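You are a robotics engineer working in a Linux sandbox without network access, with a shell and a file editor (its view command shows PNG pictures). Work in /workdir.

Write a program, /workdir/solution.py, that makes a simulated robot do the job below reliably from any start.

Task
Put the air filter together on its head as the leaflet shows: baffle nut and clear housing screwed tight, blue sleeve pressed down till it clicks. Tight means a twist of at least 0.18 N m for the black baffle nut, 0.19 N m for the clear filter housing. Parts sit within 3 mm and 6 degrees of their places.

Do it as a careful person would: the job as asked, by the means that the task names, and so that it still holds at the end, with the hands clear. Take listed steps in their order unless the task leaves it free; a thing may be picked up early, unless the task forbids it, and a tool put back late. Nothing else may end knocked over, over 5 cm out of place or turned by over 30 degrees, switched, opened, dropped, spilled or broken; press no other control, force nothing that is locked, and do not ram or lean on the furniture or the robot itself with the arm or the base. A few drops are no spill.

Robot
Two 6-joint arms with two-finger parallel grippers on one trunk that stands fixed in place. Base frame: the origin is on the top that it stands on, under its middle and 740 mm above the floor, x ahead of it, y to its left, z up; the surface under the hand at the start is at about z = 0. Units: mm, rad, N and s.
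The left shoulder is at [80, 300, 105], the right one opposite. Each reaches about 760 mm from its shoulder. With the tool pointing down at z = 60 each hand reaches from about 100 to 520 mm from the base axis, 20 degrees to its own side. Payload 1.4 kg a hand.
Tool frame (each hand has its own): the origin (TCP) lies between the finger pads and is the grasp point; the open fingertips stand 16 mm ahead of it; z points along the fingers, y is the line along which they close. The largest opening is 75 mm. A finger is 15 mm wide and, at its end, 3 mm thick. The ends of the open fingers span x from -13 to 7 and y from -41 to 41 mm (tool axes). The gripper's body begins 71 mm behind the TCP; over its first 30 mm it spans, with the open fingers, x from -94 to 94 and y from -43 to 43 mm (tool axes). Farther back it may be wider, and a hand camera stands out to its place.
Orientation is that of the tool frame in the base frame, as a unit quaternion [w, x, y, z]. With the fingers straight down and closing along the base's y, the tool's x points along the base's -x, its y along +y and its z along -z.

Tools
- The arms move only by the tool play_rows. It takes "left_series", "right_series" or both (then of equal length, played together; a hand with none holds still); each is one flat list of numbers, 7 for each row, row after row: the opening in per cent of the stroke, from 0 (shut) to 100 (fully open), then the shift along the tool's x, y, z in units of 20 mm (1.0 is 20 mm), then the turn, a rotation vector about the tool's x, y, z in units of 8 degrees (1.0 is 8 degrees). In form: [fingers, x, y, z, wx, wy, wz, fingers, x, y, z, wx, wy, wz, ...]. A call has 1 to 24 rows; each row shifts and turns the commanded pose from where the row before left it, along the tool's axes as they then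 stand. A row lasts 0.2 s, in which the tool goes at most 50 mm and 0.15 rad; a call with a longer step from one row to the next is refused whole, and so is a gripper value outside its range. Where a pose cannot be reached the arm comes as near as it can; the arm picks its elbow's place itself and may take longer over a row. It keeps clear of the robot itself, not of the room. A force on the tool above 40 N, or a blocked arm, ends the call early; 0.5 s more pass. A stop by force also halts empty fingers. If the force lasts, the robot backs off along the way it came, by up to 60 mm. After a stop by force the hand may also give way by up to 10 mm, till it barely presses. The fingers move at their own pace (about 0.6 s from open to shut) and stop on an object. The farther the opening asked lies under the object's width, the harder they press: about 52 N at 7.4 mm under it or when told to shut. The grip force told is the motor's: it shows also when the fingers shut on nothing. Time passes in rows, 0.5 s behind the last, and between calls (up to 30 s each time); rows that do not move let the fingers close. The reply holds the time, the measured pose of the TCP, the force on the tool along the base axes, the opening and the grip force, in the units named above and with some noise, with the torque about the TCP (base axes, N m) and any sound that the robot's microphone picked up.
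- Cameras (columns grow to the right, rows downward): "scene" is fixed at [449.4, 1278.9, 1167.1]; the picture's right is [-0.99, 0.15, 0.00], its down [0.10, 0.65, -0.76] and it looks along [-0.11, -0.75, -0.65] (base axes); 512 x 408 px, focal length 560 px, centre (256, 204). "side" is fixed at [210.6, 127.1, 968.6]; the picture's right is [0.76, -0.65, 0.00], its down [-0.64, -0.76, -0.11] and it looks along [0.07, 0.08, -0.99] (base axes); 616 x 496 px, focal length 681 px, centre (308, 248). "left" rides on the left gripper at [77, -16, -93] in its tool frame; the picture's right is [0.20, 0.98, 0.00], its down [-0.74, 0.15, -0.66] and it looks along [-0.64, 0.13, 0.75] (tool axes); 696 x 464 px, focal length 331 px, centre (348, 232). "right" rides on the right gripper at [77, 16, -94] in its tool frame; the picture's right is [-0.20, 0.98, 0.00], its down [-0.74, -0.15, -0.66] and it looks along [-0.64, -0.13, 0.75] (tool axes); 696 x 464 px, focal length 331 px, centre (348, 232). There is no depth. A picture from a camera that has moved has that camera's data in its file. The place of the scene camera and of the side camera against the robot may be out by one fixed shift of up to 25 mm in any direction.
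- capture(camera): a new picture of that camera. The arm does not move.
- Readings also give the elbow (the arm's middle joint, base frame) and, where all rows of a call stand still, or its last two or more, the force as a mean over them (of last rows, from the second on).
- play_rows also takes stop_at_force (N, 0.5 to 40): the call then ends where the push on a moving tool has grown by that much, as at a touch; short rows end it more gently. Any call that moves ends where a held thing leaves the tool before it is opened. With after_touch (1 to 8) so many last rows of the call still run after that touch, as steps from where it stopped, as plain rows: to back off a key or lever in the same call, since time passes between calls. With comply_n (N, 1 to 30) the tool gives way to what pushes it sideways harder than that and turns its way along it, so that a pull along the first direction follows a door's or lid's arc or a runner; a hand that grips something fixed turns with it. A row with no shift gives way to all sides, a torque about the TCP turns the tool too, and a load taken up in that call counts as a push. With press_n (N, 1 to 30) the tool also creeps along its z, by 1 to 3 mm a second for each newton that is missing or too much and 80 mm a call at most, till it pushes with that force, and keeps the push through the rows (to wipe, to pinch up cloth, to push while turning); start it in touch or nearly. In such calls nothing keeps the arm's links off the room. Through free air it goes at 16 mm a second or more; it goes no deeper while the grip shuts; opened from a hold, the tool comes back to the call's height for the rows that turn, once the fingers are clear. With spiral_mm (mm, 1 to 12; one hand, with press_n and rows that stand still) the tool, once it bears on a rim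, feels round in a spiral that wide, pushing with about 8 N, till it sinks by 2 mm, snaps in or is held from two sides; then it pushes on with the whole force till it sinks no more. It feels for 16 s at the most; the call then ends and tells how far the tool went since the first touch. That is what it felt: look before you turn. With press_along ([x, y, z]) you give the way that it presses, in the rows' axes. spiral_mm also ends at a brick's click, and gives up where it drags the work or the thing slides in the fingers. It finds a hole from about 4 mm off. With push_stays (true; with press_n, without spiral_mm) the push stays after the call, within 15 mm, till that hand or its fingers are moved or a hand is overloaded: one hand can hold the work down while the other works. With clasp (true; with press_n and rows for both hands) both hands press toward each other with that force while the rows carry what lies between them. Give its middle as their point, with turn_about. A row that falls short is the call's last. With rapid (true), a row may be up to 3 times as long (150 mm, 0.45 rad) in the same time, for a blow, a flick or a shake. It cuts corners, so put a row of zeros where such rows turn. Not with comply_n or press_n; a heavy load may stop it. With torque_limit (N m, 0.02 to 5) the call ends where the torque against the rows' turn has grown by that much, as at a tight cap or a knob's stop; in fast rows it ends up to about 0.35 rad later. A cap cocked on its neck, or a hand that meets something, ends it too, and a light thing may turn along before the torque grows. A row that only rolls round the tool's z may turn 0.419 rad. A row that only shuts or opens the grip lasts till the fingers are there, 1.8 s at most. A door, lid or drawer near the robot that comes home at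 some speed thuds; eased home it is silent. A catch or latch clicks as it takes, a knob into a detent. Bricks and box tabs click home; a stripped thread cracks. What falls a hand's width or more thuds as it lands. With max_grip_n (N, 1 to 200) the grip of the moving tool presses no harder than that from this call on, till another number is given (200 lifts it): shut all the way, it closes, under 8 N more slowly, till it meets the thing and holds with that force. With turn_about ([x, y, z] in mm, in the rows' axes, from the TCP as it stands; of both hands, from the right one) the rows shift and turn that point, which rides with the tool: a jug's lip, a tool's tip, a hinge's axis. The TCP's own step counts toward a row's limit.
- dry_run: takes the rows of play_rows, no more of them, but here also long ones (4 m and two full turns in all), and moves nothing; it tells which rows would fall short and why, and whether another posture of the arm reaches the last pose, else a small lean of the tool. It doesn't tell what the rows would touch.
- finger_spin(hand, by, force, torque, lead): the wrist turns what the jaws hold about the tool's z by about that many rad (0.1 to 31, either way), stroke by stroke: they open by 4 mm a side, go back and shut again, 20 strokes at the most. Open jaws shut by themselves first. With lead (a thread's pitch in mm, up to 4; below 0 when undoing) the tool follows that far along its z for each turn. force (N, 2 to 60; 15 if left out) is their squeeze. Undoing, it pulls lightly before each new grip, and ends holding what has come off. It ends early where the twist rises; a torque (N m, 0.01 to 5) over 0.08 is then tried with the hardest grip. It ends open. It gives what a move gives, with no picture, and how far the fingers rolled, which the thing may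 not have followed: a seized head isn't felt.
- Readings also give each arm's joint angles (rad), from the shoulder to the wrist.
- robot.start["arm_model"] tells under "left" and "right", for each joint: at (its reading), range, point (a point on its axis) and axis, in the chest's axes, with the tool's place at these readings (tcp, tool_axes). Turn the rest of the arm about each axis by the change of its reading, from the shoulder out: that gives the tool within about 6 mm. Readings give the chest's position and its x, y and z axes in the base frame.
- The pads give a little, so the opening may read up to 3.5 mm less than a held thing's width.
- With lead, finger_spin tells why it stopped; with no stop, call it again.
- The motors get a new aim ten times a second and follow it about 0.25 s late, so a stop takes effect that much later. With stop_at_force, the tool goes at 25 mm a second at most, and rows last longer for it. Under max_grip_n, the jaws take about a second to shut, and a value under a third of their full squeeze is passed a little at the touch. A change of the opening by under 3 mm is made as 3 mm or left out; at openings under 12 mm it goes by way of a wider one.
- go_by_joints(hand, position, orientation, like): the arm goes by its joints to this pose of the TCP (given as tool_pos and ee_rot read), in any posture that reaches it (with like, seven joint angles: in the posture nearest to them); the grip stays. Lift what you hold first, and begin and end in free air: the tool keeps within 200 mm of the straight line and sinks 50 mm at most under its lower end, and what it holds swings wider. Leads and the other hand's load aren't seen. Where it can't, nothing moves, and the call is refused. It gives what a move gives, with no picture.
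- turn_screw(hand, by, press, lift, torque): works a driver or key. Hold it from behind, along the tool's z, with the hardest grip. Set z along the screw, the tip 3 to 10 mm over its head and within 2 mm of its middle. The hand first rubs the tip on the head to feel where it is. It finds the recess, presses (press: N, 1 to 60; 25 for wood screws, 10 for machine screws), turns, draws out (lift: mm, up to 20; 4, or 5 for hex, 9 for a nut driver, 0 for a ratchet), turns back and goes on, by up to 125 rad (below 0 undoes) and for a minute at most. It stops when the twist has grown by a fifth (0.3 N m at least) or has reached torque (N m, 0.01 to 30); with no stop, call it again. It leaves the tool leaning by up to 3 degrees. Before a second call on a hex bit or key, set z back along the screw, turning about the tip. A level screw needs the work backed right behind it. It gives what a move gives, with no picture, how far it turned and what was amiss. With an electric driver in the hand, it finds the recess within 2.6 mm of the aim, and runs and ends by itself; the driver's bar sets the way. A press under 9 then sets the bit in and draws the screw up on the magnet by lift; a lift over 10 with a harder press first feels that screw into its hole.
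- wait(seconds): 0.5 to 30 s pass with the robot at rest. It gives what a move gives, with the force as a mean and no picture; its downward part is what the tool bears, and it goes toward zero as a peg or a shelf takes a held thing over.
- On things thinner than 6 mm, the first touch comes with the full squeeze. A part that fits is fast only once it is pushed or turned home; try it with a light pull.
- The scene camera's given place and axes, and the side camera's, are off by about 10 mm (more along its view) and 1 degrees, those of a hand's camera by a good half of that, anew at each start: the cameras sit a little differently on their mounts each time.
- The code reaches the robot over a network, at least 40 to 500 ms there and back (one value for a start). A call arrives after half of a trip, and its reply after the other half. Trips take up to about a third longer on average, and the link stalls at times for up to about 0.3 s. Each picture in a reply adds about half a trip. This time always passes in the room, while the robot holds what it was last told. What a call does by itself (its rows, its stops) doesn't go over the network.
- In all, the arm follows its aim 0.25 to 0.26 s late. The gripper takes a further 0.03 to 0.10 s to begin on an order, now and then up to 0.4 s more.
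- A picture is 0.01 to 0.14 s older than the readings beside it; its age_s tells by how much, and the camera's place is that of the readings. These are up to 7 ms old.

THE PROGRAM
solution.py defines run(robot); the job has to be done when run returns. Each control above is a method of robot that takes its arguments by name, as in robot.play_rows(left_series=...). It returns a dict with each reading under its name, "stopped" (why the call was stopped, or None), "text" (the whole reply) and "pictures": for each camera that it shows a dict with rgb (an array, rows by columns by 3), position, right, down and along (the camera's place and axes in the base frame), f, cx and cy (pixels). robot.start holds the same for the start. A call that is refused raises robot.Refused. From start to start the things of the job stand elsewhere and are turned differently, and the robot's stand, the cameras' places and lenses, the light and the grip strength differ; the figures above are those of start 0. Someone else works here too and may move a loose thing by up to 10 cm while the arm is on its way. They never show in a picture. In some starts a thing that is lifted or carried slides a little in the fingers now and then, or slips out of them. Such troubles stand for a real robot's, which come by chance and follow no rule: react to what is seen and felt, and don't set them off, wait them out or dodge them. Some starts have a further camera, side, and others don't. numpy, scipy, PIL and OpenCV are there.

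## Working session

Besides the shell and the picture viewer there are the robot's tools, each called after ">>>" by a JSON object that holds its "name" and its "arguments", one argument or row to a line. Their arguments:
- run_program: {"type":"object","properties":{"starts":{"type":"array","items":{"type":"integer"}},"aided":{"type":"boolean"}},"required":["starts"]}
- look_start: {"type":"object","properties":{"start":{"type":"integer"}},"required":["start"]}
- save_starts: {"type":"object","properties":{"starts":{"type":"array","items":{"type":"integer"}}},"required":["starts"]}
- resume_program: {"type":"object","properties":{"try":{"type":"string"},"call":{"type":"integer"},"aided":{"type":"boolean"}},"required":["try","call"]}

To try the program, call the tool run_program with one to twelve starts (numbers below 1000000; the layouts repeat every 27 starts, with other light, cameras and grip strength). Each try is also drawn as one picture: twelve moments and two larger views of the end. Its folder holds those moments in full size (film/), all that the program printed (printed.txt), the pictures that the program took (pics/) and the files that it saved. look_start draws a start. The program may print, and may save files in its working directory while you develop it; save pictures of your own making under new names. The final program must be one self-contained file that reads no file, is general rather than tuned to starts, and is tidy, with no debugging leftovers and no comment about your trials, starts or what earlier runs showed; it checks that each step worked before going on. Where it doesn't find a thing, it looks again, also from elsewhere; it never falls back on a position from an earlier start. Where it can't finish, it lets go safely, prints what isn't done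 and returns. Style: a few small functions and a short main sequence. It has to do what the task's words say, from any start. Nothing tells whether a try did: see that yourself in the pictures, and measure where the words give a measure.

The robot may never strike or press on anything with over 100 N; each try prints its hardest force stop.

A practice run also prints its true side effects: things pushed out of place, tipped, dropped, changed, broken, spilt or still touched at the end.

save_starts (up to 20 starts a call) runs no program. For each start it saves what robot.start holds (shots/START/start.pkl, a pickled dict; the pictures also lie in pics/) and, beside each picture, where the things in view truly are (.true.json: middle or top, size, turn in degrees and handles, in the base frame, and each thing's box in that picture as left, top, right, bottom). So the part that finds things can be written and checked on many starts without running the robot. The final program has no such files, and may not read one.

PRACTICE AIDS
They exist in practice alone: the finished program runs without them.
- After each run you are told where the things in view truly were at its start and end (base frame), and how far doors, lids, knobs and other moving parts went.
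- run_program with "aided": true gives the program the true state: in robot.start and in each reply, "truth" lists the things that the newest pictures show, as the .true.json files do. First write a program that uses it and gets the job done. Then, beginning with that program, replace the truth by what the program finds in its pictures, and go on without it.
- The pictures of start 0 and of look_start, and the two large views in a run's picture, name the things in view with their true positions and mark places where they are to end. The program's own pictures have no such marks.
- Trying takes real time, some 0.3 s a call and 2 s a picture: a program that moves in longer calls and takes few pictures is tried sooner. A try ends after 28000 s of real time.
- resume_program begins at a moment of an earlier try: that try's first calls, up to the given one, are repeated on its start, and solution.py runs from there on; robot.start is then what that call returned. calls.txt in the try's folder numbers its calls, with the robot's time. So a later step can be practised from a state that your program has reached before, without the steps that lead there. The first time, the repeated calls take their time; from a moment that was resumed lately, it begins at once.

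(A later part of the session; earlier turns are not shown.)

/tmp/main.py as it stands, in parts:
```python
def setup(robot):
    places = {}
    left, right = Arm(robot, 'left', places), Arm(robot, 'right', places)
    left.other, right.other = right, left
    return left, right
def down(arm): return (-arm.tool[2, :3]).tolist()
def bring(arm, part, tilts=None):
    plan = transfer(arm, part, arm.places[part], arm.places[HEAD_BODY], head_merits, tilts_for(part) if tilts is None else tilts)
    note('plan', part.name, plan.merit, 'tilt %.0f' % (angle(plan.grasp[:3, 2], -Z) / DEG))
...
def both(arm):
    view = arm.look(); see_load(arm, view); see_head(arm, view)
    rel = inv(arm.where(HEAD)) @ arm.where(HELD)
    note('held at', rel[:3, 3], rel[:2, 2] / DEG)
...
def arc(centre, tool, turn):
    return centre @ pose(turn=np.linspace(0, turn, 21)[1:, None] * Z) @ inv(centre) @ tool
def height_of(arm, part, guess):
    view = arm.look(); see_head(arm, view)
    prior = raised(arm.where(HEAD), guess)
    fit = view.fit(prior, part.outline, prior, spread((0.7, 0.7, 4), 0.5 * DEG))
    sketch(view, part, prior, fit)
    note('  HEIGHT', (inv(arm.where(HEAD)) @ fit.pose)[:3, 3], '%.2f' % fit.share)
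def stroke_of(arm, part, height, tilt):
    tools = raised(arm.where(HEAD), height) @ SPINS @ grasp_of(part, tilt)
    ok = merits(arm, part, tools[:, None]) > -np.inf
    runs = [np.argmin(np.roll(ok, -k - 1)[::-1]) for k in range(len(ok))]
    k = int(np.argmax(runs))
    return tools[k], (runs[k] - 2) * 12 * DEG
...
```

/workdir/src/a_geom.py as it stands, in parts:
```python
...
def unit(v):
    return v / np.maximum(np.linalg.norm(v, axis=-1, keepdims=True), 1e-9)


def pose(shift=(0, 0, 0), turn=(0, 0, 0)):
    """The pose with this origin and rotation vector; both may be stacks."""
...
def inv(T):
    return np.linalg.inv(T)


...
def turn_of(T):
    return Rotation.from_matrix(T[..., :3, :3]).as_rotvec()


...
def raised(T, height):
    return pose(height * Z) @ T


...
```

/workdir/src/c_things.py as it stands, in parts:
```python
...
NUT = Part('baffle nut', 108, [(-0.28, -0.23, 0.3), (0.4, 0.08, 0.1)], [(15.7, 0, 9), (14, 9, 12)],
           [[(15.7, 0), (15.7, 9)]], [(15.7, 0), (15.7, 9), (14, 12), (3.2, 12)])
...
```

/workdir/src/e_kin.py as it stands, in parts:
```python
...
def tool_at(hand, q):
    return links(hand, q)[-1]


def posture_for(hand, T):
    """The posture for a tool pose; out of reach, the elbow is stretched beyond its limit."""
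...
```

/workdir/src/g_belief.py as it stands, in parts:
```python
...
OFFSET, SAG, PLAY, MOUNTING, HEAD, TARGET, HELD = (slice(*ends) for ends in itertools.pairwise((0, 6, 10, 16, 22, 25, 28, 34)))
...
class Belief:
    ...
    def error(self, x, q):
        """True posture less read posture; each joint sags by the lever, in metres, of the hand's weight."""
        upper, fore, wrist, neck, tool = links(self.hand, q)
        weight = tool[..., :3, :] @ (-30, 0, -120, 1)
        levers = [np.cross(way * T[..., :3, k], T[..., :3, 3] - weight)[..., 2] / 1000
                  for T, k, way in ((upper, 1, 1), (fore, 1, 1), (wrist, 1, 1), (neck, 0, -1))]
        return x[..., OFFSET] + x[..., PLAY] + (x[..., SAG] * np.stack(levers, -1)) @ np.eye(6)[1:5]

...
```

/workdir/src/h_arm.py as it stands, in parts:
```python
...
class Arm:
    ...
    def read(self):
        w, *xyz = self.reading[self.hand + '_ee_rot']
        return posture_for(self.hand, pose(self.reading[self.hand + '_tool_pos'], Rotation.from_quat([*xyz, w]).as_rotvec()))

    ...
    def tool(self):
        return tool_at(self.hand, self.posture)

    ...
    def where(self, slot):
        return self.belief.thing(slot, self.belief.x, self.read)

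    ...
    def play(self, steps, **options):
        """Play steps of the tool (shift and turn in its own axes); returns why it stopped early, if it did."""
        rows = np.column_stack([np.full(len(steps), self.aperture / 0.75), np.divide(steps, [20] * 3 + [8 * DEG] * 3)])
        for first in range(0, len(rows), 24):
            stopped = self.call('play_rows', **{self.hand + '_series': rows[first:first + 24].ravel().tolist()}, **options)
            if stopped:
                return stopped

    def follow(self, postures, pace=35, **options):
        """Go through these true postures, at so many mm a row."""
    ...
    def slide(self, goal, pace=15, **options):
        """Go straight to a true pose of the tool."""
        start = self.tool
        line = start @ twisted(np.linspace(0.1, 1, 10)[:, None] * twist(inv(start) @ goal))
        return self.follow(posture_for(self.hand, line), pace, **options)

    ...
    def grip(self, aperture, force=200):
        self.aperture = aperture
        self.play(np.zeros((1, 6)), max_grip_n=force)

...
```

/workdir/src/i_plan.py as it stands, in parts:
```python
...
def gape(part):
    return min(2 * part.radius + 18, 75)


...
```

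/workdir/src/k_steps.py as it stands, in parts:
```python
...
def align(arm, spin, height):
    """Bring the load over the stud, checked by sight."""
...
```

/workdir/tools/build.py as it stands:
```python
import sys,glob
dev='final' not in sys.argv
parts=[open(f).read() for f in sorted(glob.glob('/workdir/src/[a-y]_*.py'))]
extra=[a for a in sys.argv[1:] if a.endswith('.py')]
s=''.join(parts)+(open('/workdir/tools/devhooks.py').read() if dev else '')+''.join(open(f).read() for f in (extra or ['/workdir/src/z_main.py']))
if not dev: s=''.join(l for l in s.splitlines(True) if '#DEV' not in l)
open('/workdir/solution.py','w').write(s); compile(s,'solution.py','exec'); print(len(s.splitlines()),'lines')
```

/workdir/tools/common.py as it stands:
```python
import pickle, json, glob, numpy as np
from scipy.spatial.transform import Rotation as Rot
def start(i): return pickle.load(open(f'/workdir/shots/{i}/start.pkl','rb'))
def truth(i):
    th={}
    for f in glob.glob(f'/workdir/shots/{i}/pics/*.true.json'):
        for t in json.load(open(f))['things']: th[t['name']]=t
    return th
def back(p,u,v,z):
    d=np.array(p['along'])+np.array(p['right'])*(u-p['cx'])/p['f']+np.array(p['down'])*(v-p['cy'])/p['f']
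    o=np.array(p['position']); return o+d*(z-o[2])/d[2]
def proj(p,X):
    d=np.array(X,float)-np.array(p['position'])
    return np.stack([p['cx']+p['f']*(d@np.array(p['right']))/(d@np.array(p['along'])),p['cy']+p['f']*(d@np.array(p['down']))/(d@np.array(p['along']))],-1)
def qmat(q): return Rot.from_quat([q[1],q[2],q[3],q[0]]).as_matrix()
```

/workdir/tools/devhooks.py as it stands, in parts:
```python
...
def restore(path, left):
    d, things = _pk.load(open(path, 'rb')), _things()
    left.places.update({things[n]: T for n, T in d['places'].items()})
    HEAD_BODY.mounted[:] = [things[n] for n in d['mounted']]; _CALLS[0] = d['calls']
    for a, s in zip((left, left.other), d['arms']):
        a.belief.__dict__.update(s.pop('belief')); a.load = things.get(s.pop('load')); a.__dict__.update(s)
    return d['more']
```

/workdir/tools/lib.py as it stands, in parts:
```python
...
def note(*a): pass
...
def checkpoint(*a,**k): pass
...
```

>>> {"name": "resume_program", "arguments": {
  "try": "014_start3",
  "call": 115
}}

```text
start 3: the program ran to its end; ended at 303 s after 41 calls; force stops 0; side effects: none; picture: runs/015_start3/film.png
truly, at the start (base frame, mm): white swirl ring middle [560.0, 381.0, 5.0], turned 166.0 degrees; bronze filter element middle [255.0, -129.0, 16.0], turned 67.0 degrees; black baffle nut middle [236.0, 301.0, 6.0], turned 148.0 degrees; clear filter housing middle [234.0, 169.0, 23.0], turned 154.0 degrees; blue guard sleeve middle [400.0, 44.0, 31.0], turned 19.0 degrees; filter leaflet middle [619.0, -14.0, 133.0], turned -143.0 degrees
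truly, at the end (base frame, mm): white swirl ring middle [358.0, 157.0, 71.0], turned 122.0 degrees; bronze filter element middle [359.0, 158.0, 92.0], turned 98.0 degrees; black baffle nut middle [359.0, 158.0, 116.0], turned -53.0 degrees; clear filter housing middle [234.0, 169.0, 23.0], turned 154.0 degrees; blue guard sleeve middle [400.0, 44.0, 31.0], turned 19.0 degrees; filter leaflet middle [619.0, -14.0, 133.0], turned -143.0 degrees
```

```bash
cd /workdir && W=330 tools/lg . .
```

```text
/workdir/runs/015_start3
#116 t=179 l p1 max_grip_n=200 [358.7 155. 133.] rel [0.5 0.7 113.6] F 0.3 -0.5 0.3 M -0.01 0.02 0.01 op 49.4 0.1 
stroke 228.0
#117 t=185 l p24 [362.7 154.2 121.8] F 2.5 -0.4 0.7 M 0.01 0.0 -0.08 op 49.4 0.1 
#118 t=188 l p11 [361.1 155.5 121.4] F 3.4 -0.3 0.3 M -0.02 -0.01 -0.06 op 49.4 0.0 
 m head share 0.77 [-1.56 -1.38 -0.02 -0.21 0.49 0.05] chi 2
 HEIGHT [-0.7 -0.25 113.97] 0.58
#120 t=191 l p1 max_grip_n=30 [360.2 157.7 122.1] F 2.9 -1.2 2.2 M 0.05 0.07 0.01 op 31.2 26.1 
#121 t=198 l p24 torque_limit=0.12 [360.6 153.7 122.2] F 6.0 -1.9 1.6 M 0.01 0.07 0.05 op 31.2 26.2 
#122 t=201 l p11 torque_limit=0.12 [359.5 154.5 121.8] F 4.4 -4.0 1.5 M 0.02 0.07 0.05 op 31.2 26.0 
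#123 t=202 l p3 [359.6 154.7 121.7] F 3.1 -2.6 0.9 M 0.11 0.05 0.04 op 31.2 25.9 
#124 t=204 l p1 max_grip_n=200 [359.5 154. 121.5] F 1.9 -1.2 0.7 M 0.06 0.02 0.05 op 49.1 0.1 
#125 t=210 l p24 [361.4 154.4 125.2] F -3.6 1.1 -1.6 M 0.0 -0.01 -0.06 op 49.1 0.1 
#126 t=213 l p11 [360.5 154.6 124.5] F 3.3 -0.4 -0.5 M 0.02 -0.06 -0.03 op 49.1 0.1 
 m head share 0.77 [-1.51 -0.98 0.01 -0.18 0.38 -0.07] chi 1
 HEIGHT [-0.81 -0.06 113.4] 0.60
#128 t=216 l p1 max_grip_n=30 [360.1 155.7 124.7] F 4.2 -1.0 2.1 M 0.1 0.25 -0.01 op 30.4 26.3 
#129 t=222 l p24 torque_limit=0.12 [359.8 156.2 124.9] F 4.8 -3.7 3.5 M 0.13 0.09 0.07 op 30.2 27.1 
#130 t=226 l p11 torque_limit=0.12 [361.1 156.2 124.4] F -0.1 0.4 1.1 M -0.46 -0.39 0.07 op 30.2 26.8 
#131 t=227 l p3 [360.8 155.8 124.4] F 4.4 -0.3 1.1 M -0.32 -0.19 0.02 op 30.2 26.6 
#132 t=228 l p1 max_grip_n=200 [360.8 155.2 125.7] F -0.3 0.1 1.2 M 0.02 -0.02 0.07 op 49.1 0.1 
#133 t=234 l p24 [360.9 156.1 123.6] F 1.8 -1.4 1.8 M 0.0 -0.02 -0.05 op 49.1 0.0 
#134 t=237 l p11 [360.7 156.3 123.5] F 0.7 -0.7 0.0 M 0.01 -0.02 -0.08 op 49.1 0.0 
 m head share 0.73 [-1.11 -1.19 -0.12 -0.19 0.3 -0.06] chi 1
 HEIGHT [-0.53 -0.18 112.92] 0.63
#136 t=240 l p1 max_grip_n=30 [360.1 157. 123.8] F -4.4 0.7 -0.1 M 0.0 -0.31 0.01 op 30.7 27.0 
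#137 t=246 l p24 torque_limit=0.12 [360.3 154.2 123.7] F 3.8 -1.7 1.5 M 0.13 -0.19 0.05 op 30.4 26.7 
#138 t=250 l p11 torque_limit=0.12 [359.5 154.6 123.7] F 4.5 -2.0 0.5 M 0.07 0.17 0.07 op 30.4 28.1 
#139 t=252 l p3 [359.5 154.6 123.7] F 3.4 -3.4 1.0 M 0.17 0.19 0.08 op 30.4 27.6 
#140 t=253 l p1 max_grip_n=200 [359.6 154.7 123.6] F -0.2 -0.1 -0.7 M 0.02 0.0 0.01 op 49.4 0.2 
#141 t=259 l p24 [360.2 154.6 124.7] F -3.7 2.1 -2.0 M -0.03 0.01 -0.04 op 49.4 0.0 
#142 t=263 l p11 [359. 155.5 125.] F 4.3 0.0 0.5 M -0.01 0.0 -0.07 op 49.4 0.0 
 m head share 0.76 [-1.16 -0.9 0.07 -0.17 0.32 0.01] chi 1
 HEIGHT [-0.88 -0.22 112.32] 0.68
#144 t=266 l p1 max_grip_n=30 [359.7 155.4 125.8] F 2.2 0.9 2.1 M -0.06 0.08 -0.06 op 30.9 27.4 
#145 t=272 l p24 torque_limit=0.12 [360.1 155.8 125.4] F 4.3 -3.9 3.9 M 0.11 0.02 0.06 op 30.9 27.7 
#146 t=275 l p11 torque_limit=0.12 [360.7 156. 125.4] F 2.1 -1.6 1.3 M -0.16 -0.08 0.09 op 30.9 27.4 
#147 t=277 l p3 [360.6 156. 125.4] F 2.2 -1.8 1.4 M -0.07 -0.02 0.09 op 30.9 26.9 
#148 t=278 l p1 max_grip_n=200 [360.7 156.2 125.1] F 2.5 -1.4 1.4 M 0.02 -0.01 0.02 op 49.9 0.1 
#149 t=284 l p24 [361. 156.7 124.7] F 0.5 0.5 0.2 M -0.01 -0.03 -0.04 op 49.9 0.1 
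#150 t=287 l p11 [360. 155.8 124.4] F -3.2 2.2 -2.5 M -0.03 -0.01 -0.08 op 49.9 0.0 
 m head share 0.76 [-1.1 -0.57 -0.44 -0.08 0.32 0.03] chi 1
 HEIGHT [-0.94 -0.21 111.65] 0.66
#152 t=290 l p1 max_grip_n=30 [360.2 156.3 126.] F -1.2 -0.1 0.1 M 0.04 0.05 -0.06 op 30.7 27.8 
#153 t=297 l p24 torque_limit=0.12 [360.2 155.5 125.1] F 0.0 0.9 0.7 M -0.04 -0.08 0.11 op 30.7 27.6 
#154 t=300 l p11 torque_limit=0.12 [360.1 155.5 125.5] F 2.3 -0.8 1.7 M -0.33 -0.12 0.08 op 30.7 27.3 
#155 t=302 l p3 [360.1 155.5 125.4] F 4.0 -1.4 2.1 M -0.04 0.02 0.06 op 30.7 26.7 
#156 t=303 l p1 max_grip_n=200 [359.9 155.2 125.5] F 2.2 -1.4 1.2 M -0.02 0.0 0.01 op 49.7 0.0 
CHECKPOINT turned call 156
```

```bash
cd /workdir && cat /tmp/common.py > /tmp/main.py; cat >> /tmp/main.py <<'E'
def run(robot):
    arm, right = setup(robot)
    restore('/workdir/runs/015_start3/ck_turned.pkl', arm)
    first, length = stroke_of(arm, NUT, 107, 0)
    for k in range(8):
        head = arm.where(HEAD)
        back = turn_of(inv(arm.tool) @ first)[2] * -1 % (2 * np.pi)
        arm.follow(posture_for('left', arc(head, head @ pose(turn=-back * Z) @ inv(head) @ first, back)), 45)
        height_of(arm, NUT, 110)
        arm.grip(0, 30)
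        checkpoint('grip%d' % k, arm)
        stopped = arm.follow(posture_for('left', arc(head, arm.tool, -length)), torque_limit=0.12)
        note('J6', arm.read[5])
        arm.play(np.zeros((3, 6)))
        if stopped: break
        arm.grip(gape(NUT))
    checkpoint('turned', arm)
    arm.grip(0, 200)
    for k in range(14):
        arm.follow(posture_for('left', arc(head, arm.tool, -0.06)), 6)
        arm.play(np.zeros((3, 6)))
        note('J6 %.3f' % arm.read[5], arm.reading['text'].split('\n')[-1][:100] if 'sound' in arm.reading['text'] else '')
E
python3 tools/build.py /tmp/main.py
```

```text
1107 lines
```

>>> {"name": "resume_program", "arguments": {
  "try": "015_start3",
  "call": 156
}}

```text
start 3: the program ran to its end; ended at 436 s after 59 calls; force stops 0; side effects: wt baffle is still touched; picture: runs/016_start3/film.png
truly, at the start (base frame, mm): white swirl ring middle [560.0, 381.0, 5.0], turned 166.0 degrees; bronze filter element middle [255.0, -129.0, 16.0], turned 67.0 degrees; black baffle nut middle [236.0, 301.0, 6.0], turned 148.0 degrees; clear filter housing middle [234.0, 169.0, 23.0], turned 154.0 degrees; blue guard sleeve middle [400.0, 44.0, 31.0], turned 19.0 degrees; filter leaflet middle [619.0, -14.0, 133.0], turned -143.0 degrees
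truly, at the end (base frame, mm): white swirl ring middle [358.0, 157.0, 71.0], turned 121.0 degrees; bronze filter element middle [359.0, 158.0, 92.0], turned 98.0 degrees; black baffle nut middle [359.0, 158.0, 114.0], turned 175.0 degrees; clear filter housing middle [234.0, 169.0, 23.0], turned 154.0 degrees; blue guard sleeve middle [400.0, 44.0, 31.0], turned 19.0 degrees; filter leaflet middle [619.0, -14.0, 133.0], turned -143.0 degrees
```

```bash
cd /workdir && W=330 tools/lg . . | grep -v -E "op 49|m head"
```

```text
/workdir/runs/016_start3
 HEIGHT [-0.76 -0.11 111.05] 0.62
#160 t=313 l p1 max_grip_n=30 [359.7 157.1 124.6] F 4.6 0.7 1.7 M -0.17 0.37 -0.09 op 29.9 25.5 
CHECKPOINT grip0 call 160
#161 t=320 l p24 torque_limit=0.12 [361.6 155.2 124.3] F 3.2 -2.3 3.2 M 0.12 -0.24 0.07 op 29.9 25.6 
#162 t=323 l p11 torque_limit=0.12 [359.9 155.3 124.2] F 2.3 -0.9 1.4 M -0.09 0.14 0.1 op 29.9 25.1 
J6 -1.7710901100311796
#163 t=325 l p3 [359.9 155.3 124.1] F 0.1 -1.2 0.6 M 0.03 0.04 0.05 op 29.9 25.5 
 HEIGHT [-0.83 0.01 110.19] 0.62
#168 t=336 l p1 max_grip_n=30 [360.2 156.6 125.3] F 5.6 -1.3 4.3 M 0.05 0.27 -0.07 op 30.7 27.5 
CHECKPOINT grip1 call 168
#169 t=343 l p24 torque_limit=0.12 [360.7 155.1 124.8] F 2.0 -1.3 0.6 M 0.13 -0.27 0.07 op 30.7 27.0 
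#170 t=346 l p11 torque_limit=0.12 [360.4 155.7 124.9] F 4.3 -2.0 3.8 M -0.01 0.04 0.08 op 30.7 26.5 
J6 -1.7745188313388902
#171 t=348 l p3 [360.4 155.7 124.8] F 1.9 -1.6 1.4 M -0.16 -0.18 0.05 op 30.7 26.4 
 HEIGHT [-0.85 0.03 109.69] 0.65
#176 t=359 l p1 max_grip_n=30 [360.1 156.1 125.7] F -6.5 2.6 0.5 M -0.06 -0.53 0.04 op 30.9 27.7 
CHECKPOINT grip2 call 176
#177 t=365 l p24 torque_limit=0.12 [360.4 155.9 125.8] F 5.0 -3.1 3.3 M 0.0 0.22 0.13 op 30.9 27.3 
#178 t=368 l p11 torque_limit=0.12 [360.9 156.6 125.9] F 3.2 -2.0 2.3 M -0.29 -0.22 0.08 op 30.9 27.2 
J6 -1.7778421929142447
#179 t=370 l p3 [360.8 156.6 125.9] F 2.1 -1.2 1.9 M 0.03 0.0 0.06 op 30.9 26.9 
 HEIGHT [-0.89 -0.17 109.19] 0.63
#184 t=382 l p1 max_grip_n=30 [360.6 157.4 124.8] F -0.4 -0.4 -0.7 M 0.0 0.23 -0.04 op 29.9 26.1 
CHECKPOINT grip3 call 184
#185 t=389 l p24 torque_limit=0.12 [361.1 155.5 124.1] F -4.5 2.5 0.0 M -0.19 0.07 -0.05 op 29.9 26.9 stopped in row 21 (left hand): the torque grew by the amount asked; the commanded pose is now the measured one {'stopped in row 21 (left hand)': 'the torque grew by the amount asked; the commanded pose is now the measured one'}
J6 -0.1935710017461532
#186 t=390 l p3 [361.2 155.4 124.1] F -4.2 2.3 0.6 M 0.02 -0.3 -0.09 op 29.9 26.6 
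CHECKPOINT turned call 186
#187 t=392 l p1 max_grip_n=200 [361.4 155.7 124.1] F -0.1 -0.2 0.9 M -0.02 -0.19 -0.12 op 29.6 54.7 
#188 t=394 l p3 [360.8 154.6 124.] F -3.4 3.9 0.3 M -0.17 -0.18 0.12 op 29.6 54.1 
#189 t=395 l p3 [360.9 154.6 124.] F -4.1 2.1 1.2 M -0.06 -0.31 0.1 op 29.6 55.3 
J6 -0.208 
#190 t=397 l p3 [360.6 154.8 124.1] F -3.0 0.7 0.4 M 0.26 -0.13 0.26 op 29.6 54.8 
#191 t=398 l p3 [360.8 154.8 124.2] F -0.6 0.1 0.9 M 0.09 -0.24 0.13 op 29.6 54.2 
J6 -0.260 
#192 t=400 l p3 [360.7 154.7 124.2] F 3.3 -2.4 2.0 M 0.15 -0.35 0.27 op 29.6 54.2 
#193 t=402 l p3 [360.7 154.7 124.2] F 2.1 -3.2 2.2 M 0.16 -0.36 0.24 op 29.6 54.8 
J6 -0.300 
#194 t=403 l p3 [360.7 154.6 124.1] F -4.2 3.3 0.0 M -0.05 -0.36 0.26 op 29.6 54.4 
#195 t=405 l p3 [360.7 154.6 124.1] F -2.8 1.9 -0.8 M -0.01 0.21 0.35 op 29.6 54.2 
J6 -0.359 
#196 t=406 l p3 [360.7 154.5 124.2] F -2.9 1.7 -0.6 M -0.02 -0.4 0.34 op 29.6 54.4 
#197 t=408 l p3 [360.8 154.4 124.2] F 1.3 2.5 -0.3 M -0.21 0.11 0.35 op 29.6 53.8 
J6 -0.407 
#198 t=409 l p3 [360.7 154.4 124.3] F 5.4 -3.5 4.1 M 0.01 0.48 0.41 op 29.6 53.9 
#199 t=411 l p3 [360.6 154.5 124.2] F 4.9 -2.0 3.8 M -0.08 0.18 0.31 op 29.6 54.3 
J6 -0.462 
#200 t=412 l p3 [360.6 154.4 124.2] F 5.8 -2.3 4.5 M -0.2 0.59 0.54 op 29.6 54.3 
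#201 t=414 l p3 [360.6 154.5 124.2] F 6.0 -0.9 3.7 M -0.13 0.07 0.42 op 29.6 54.0 
J6 -0.511 
#202 t=416 l p3 [360.4 154.4 124.] F 1.3 -0.2 3.0 M -0.21 -0.28 0.54 op 29.6 54.9 
#203 t=417 l p3 [360.4 154.4 124.] F 1.7 -1.0 2.7 M -0.12 -0.12 0.38 op 29.6 54.1 
J6 -0.555 
#204 t=419 l p3 [360.3 154.4 124.4] F 7.4 -2.6 5.4 M -0.05 0.58 0.59 op 29.6 54.4 
#205 t=420 l p3 [360.3 154.4 124.3] F 4.3 -1.8 3.4 M -0.08 0.04 0.52 op 29.6 54.2 
J6 -0.611 
#206 t=422 l p3 [360.1 154.4 124.2] F 1.9 -0.4 1.3 M -0.14 -0.34 0.68 op 29.6 54.6 
#207 t=424 l p3 [360.1 154.4 124.2] F 1.5 -0.5 0.4 M -0.04 -0.07 0.65 op 29.6 54.3 
J6 -0.649 
#208 t=425 l p3 [360.1 154.2 124.2] F -3.9 3.5 0.4 M -0.12 -0.52 0.64 op 29.6 54.5 
#209 t=427 l p3 [360.2 154.2 124.2] F -1.8 2.2 -0.2 M -0.22 -0.36 0.6 op 29.6 54.2 
J6 -0.703 
#210 t=428 l p3 [360.1 154.3 124.4] F 8.1 -2.0 5.6 M -0.07 0.84 0.87 op 29.6 55.2 
#211 t=430 l p3 [359.9 154.3 124.3] F 5.8 -1.1 4.9 M -0.17 0.63 0.76 op 29.6 54.5 
J6 -0.752 
#212 t=431 l p3 [359.9 154.4 124.3] F 4.2 -2.8 3.5 M -0.23 -0.31 0.84 op 29.6 55.0 
#213 t=433 l p3 [359.8 154.4 124.5] F 3.7 -0.8 -0.1 M -0.15 -0.29 0.78 op 29.6 55.1 
J6 -0.800 
#214 t=434 l p3 [359.9 154.3 124.3] F 6.5 -2.2 4.2 M -0.03 0.63 0.92 op 29.6 55.1 
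#215 t=436 l p3 [359.9 154.3 124.3] F 6.7 -1.5 3.5 M 0.03 0.48 0.81 op 29.6 55.2 
J6 -0.858 
```

```bash
cd /workdir && python3 - <<'E'
s=open('/tmp/common.py').read()
s=s.replace("def down(arm): return (-arm.tool[2, :3]).tolist()","""def down(arm):
    q = posture_for(arm.hand, raised(arm.tool, -20))
    return unit((inv(tool_at(arm.hand, arm.read)) @ tool_at(arm.hand, q - arm.belief.error(arm.belief.x, q)))[:3, 3]).tolist()""")
open('/tmp/common.py','w').write(s)
E
cat /tmp/common.py > /tmp/main.py; cat >> /tmp/main.py <<'E'
def run(robot):
    arm, right = setup(robot)
    spin = restore('/workdir/runs/013_start3/ck_over_nut.pkl', arm)['spin']
    arm.grip(0, 200)
    head = arm.where(HEAD)
    arm.follow(posture_for('left', arc(head, arm.tool, 3.0)))
    spin = pose(turn=3.0 * Z) @ spin
    for off in (3.2, 2.4, 1.6, 0.8):
        note('OFFSET', off)
        align(arm, spin @ pose(off * Y), 118)
        arm.play(np.zeros((6, 6)), press_n=3, press_along=down(arm))
        both(arm)
        arm.follow(posture_for('left', arc(arm.where(HELD), arm.tool, -1.2)), press_n=3, press_along=down(arm))
        arm.slide(raised(arm.tool, 6), 3)
        both(arm)
        if (inv(arm.where(HEAD)) @ arm.where(HELD))[2, 3] < 115.5: break
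        arm.follow(posture_for('left', arc(arm.where(HELD), arm.tool, 1.2)))
E
python3 tools/build.py /tmp/main.py
```

```text
1104 lines
```

>>> {"name": "resume_program", "arguments": {
  "try": "013_start3",
  "call": 110
}}

```text
start 3: the program ran to its end; ended at 217 s after 31 calls; force stops 0; side effects: wt baffle is still touched; picture: runs/017_start3/film.png
truly, at the start (base frame, mm): white swirl ring middle [560.0, 381.0, 5.0], turned 166.0 degrees; bronze filter element middle [255.0, -129.0, 16.0], turned 67.0 degrees; black baffle nut middle [236.0, 301.0, 6.0], turned 148.0 degrees; clear filter housing middle [234.0, 169.0, 23.0], turned 154.0 degrees; blue guard sleeve middle [400.0, 44.0, 31.0], turned 19.0 degrees; filter leaflet middle [619.0, -14.0, 133.0], turned -143.0 degrees
truly, at the end (base frame, mm): white swirl ring middle [358.0, 157.0, 71.0], turned 122.0 degrees; bronze filter element middle [359.0, 158.0, 92.0], turned 98.0 degrees; black baffle nut middle [358.0, 160.0, 122.0], turned 105.0 degrees; clear filter housing middle [234.0, 169.0, 23.0], turned 154.0 degrees; blue guard sleeve middle [400.0, 44.0, 31.0], turned 19.0 degrees; filter leaflet middle [619.0, -14.0, 133.0], turned -143.0 degrees
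```

```bash
cd /workdir && W=250 tools/lg . . | grep -v -E "^ m |l p1 \["
```

```text
/workdir/runs/017_start3
#111 t=171 l p1 max_grip_n=200 [359.3 153.4 140.] rel [-0.5 -0.6 120.4] F 2.4 -1.1 1.2 M -0.01 0.01 -0.01 op 30.2 55.2 
#112 t=177 l p24 [362.6 156.4 137.9] rel [0.4 -0.3 118.3] F -1.5 0.4 -1.2 M -0.03 -0.01 -0.03 op 30.2 55.5 
#113 t=178 l p2 [362.6 156.7 138.6] rel [0.6 -0.7 119.] F 5.3 -1.7 2.3 M 0.05 0.0 -0.06 op 30.2 54.8 
OFFSET 3.2
align miss [0.12 -3.76 1.43 -0.22 -0.71 -0.78]
align miss [0.64 0.39 0.39 -0.01 -0.33 -0.01]
align miss [-0.16 -1.19 0.31 -0.07 0.03 0.14]
#126 t=193 l p6 press_n=3 [359.2 159.4 133.] rel [-0.3 3.5 113.6] F 4.2 -1.5 6.6 M 0.04 -0.02 0.06 op 30.2 55.5 
held at [-0.42 3.84 113.81] [0.03 -0.17]
#128 t=197 l p11 press_n=3 [359.1 158.1 132.2] rel [0.2 4.4 112.8] F 0.5 0.1 6.5 M 0.0 -0.06 0.09 op 30.2 54.8 
#129 t=199 l p3 [361.2 157.3 135.7] rel [1.2 2.3 116.3] F -4.0 1.8 -2.5 M -0.03 -0.06 0.01 op 30.2 55.2 
held at [1.75 2.2 116.65] [-0.36 0.33]
#131 t=203 l p11 [359.5 159.6 134.5] rel [-0.1 3.5 115.1] F 6.7 -2.1 2.1 M 0.0 0.04 -0.07 op 30.2 55.5 
OFFSET 2.4
align miss [-0.57 1.39 -2.76 0.27 0.26 -0.71]
align miss [-0.19 0.01 0.4 0.15 -0.23 0.14]
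#137 t=210 l p6 press_n=3 [358.9 159.1 132.9] rel [-0.7 3.5 113.6] F 5.6 -0.7 4.8 M 0.05 0.01 0.01 op 30.2 55.0 
held at [-0.46 3.66 113.9] [-0.18 -0.37]
#139 t=214 l p11 press_n=3 [358.5 157.5 132.] rel [-0.5 4.4 112.8] F -1.7 2.4 5.8 M -0.07 -0.07 0.05 op 30.2 55.3 
#140 t=216 l p3 [360.3 157.3 134.4] rel [0.6 2.9 115.1] F -4.9 2.4 -2.6 M -0.01 0.0 0.03 op 30.2 55.0 
held at [1.08 2.63 115.19] [-0.64 0.07]
```

```bash
cd /workdir && cat /tmp/common.py > /tmp/main.py; cat >> /tmp/main.py <<'E'
def run(robot):
    arm, right = setup(robot)
    spin = restore('/workdir/runs/013_start3/ck_over_nut.pkl', arm)['spin']
    arm.grip(0, 200)
    head = arm.where(HEAD)
    arm.follow(posture_for('left', arc(head, arm.tool, 3.0)))
    spin = pose(turn=3.0 * Z) @ spin
    for off, extra in ((3.0, dict(spiral_mm=4)), (1.5, {}), (0.8, {})):
        note('OFFSET', off)
        align(arm, spin @ pose(off * Y), 118)
        arm.play(np.zeros((6, 6)), press_n=3, press_along=down(arm))
        both(arm)
        if extra:
            arm.play(np.zeros((2, 6)), press_n=5, press_along=down(arm), **extra)
            both(arm)
        arm.follow(posture_for('left', arc(arm.where(HELD), arm.tool, -1.2)), press_n=3, press_along=down(arm))
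        arm.slide(raised(arm.tool, 9), 3)
        both(arm)
        if (inv(arm.where(HEAD)) @ arm.where(HELD))[2, 3] < 115.5: break
        arm.follow(posture_for('left', arc(arm.where(HELD), arm.tool, 1.2)))
E
python3 tools/build.py /tmp/main.py
```

```text
1107 lines
```

>>> {"name": "resume_program", "arguments": {
  "try": "013_start3",
  "call": 110
}}

```text
start 3: the program ran to its end; ended at 210 s after 15 calls; force stops 0; side effects: wt baffle is still touched; picture: runs/018_start3/film.png
truly, at the start (base frame, mm): white swirl ring middle [560.0, 381.0, 5.0], turned 166.0 degrees; bronze filter element middle [255.0, -129.0, 16.0], turned 67.0 degrees; black baffle nut middle [236.0, 301.0, 6.0], turned 148.0 degrees; clear filter housing middle [234.0, 169.0, 23.0], turned 154.0 degrees; blue guard sleeve middle [400.0, 44.0, 31.0], turned 19.0 degrees; filter leaflet middle [619.0, -14.0, 133.0], turned -143.0 degrees
truly, at the end (base frame, mm): white swirl ring middle [358.0, 157.0, 71.0], turned 122.0 degrees; bronze filter element middle [359.0, 158.0, 92.0], turned 98.0 degrees; black baffle nut middle [359.0, 158.0, 119.0], turned 109.0 degrees; clear filter housing middle [234.0, 169.0, 23.0], turned 154.0 degrees; blue guard sleeve middle [400.0, 44.0, 31.0], turned 19.0 degrees; filter leaflet middle [619.0, -14.0, 133.0], turned -143.0 degrees
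```

```bash
cd /workdir && W=350 tools/lg . . | grep -v -E "^ m |l p1 \["
```

```text
/workdir/runs/018_start3
#111 t=171 l p1 max_grip_n=200 [359.3 153.4 140.] rel [-0.5 -0.6 120.4] F 2.4 -1.1 1.2 M -0.01 0.01 -0.01 op 30.2 55.2 
#112 t=176 l p24 [363.1 156. 138.3] rel [0.5 -1. 118.8] F 3.6 -1.3 1.7 M -0.01 0.0 -0.07 op 30.2 55.5 
#113 t=178 l p2 [363.2 157.4 138.8] rel [1.4 -0.5 119.2] F 5.7 -2.6 1.5 M -0.02 0.01 -0.05 op 30.2 55.3 
OFFSET 3.0
align miss [0.85 -3.1 1.53 -0.14 -0.49 -0.99]
align miss [0.32 0.3 -0.09 0.18 -0.43 0.09]
#119 t=185 l p6 press_n=3 [359.5 159.7 132.9] rel [0.4 3.6 113.4] F 4.6 -2.0 5.4 M 0.09 0.02 -0.01 op 30.2 55.0 
held at [0.55 3.74 113.75] [-0.65 0.01]
#121 t=204 l p2 press_n=5 spiral_mm=4 [361.3 156.6 130.5] rel [-0.6 -0. 111.] F 6.9 -2.3 13.6 M 0.54 0.68 -0.25 op 29.9 53.0 {'the left tool went since the first touch': [2.0, -2.7, -1.9]}
held at [-0.27 -0.01 111.83] [-0.29 0.82]
#123 t=208 l p11 press_n=3 [361.3 154.4 130.1] rel [-0.7 0. 110.8] F -3.0 3.6 2.9 M -0.51 -0.03 0.06 op 29.6 51.8 
#124 t=210 l p4 [361.4 154.2 131.5] rel [-0.8 -0. 112.2] F -7.6 5.5 -14.4 M -0.25 -0.09 0.01 op 29.6 52.1 
held at [-0.4 0.06 111.6] [0.12 -0.19]
```

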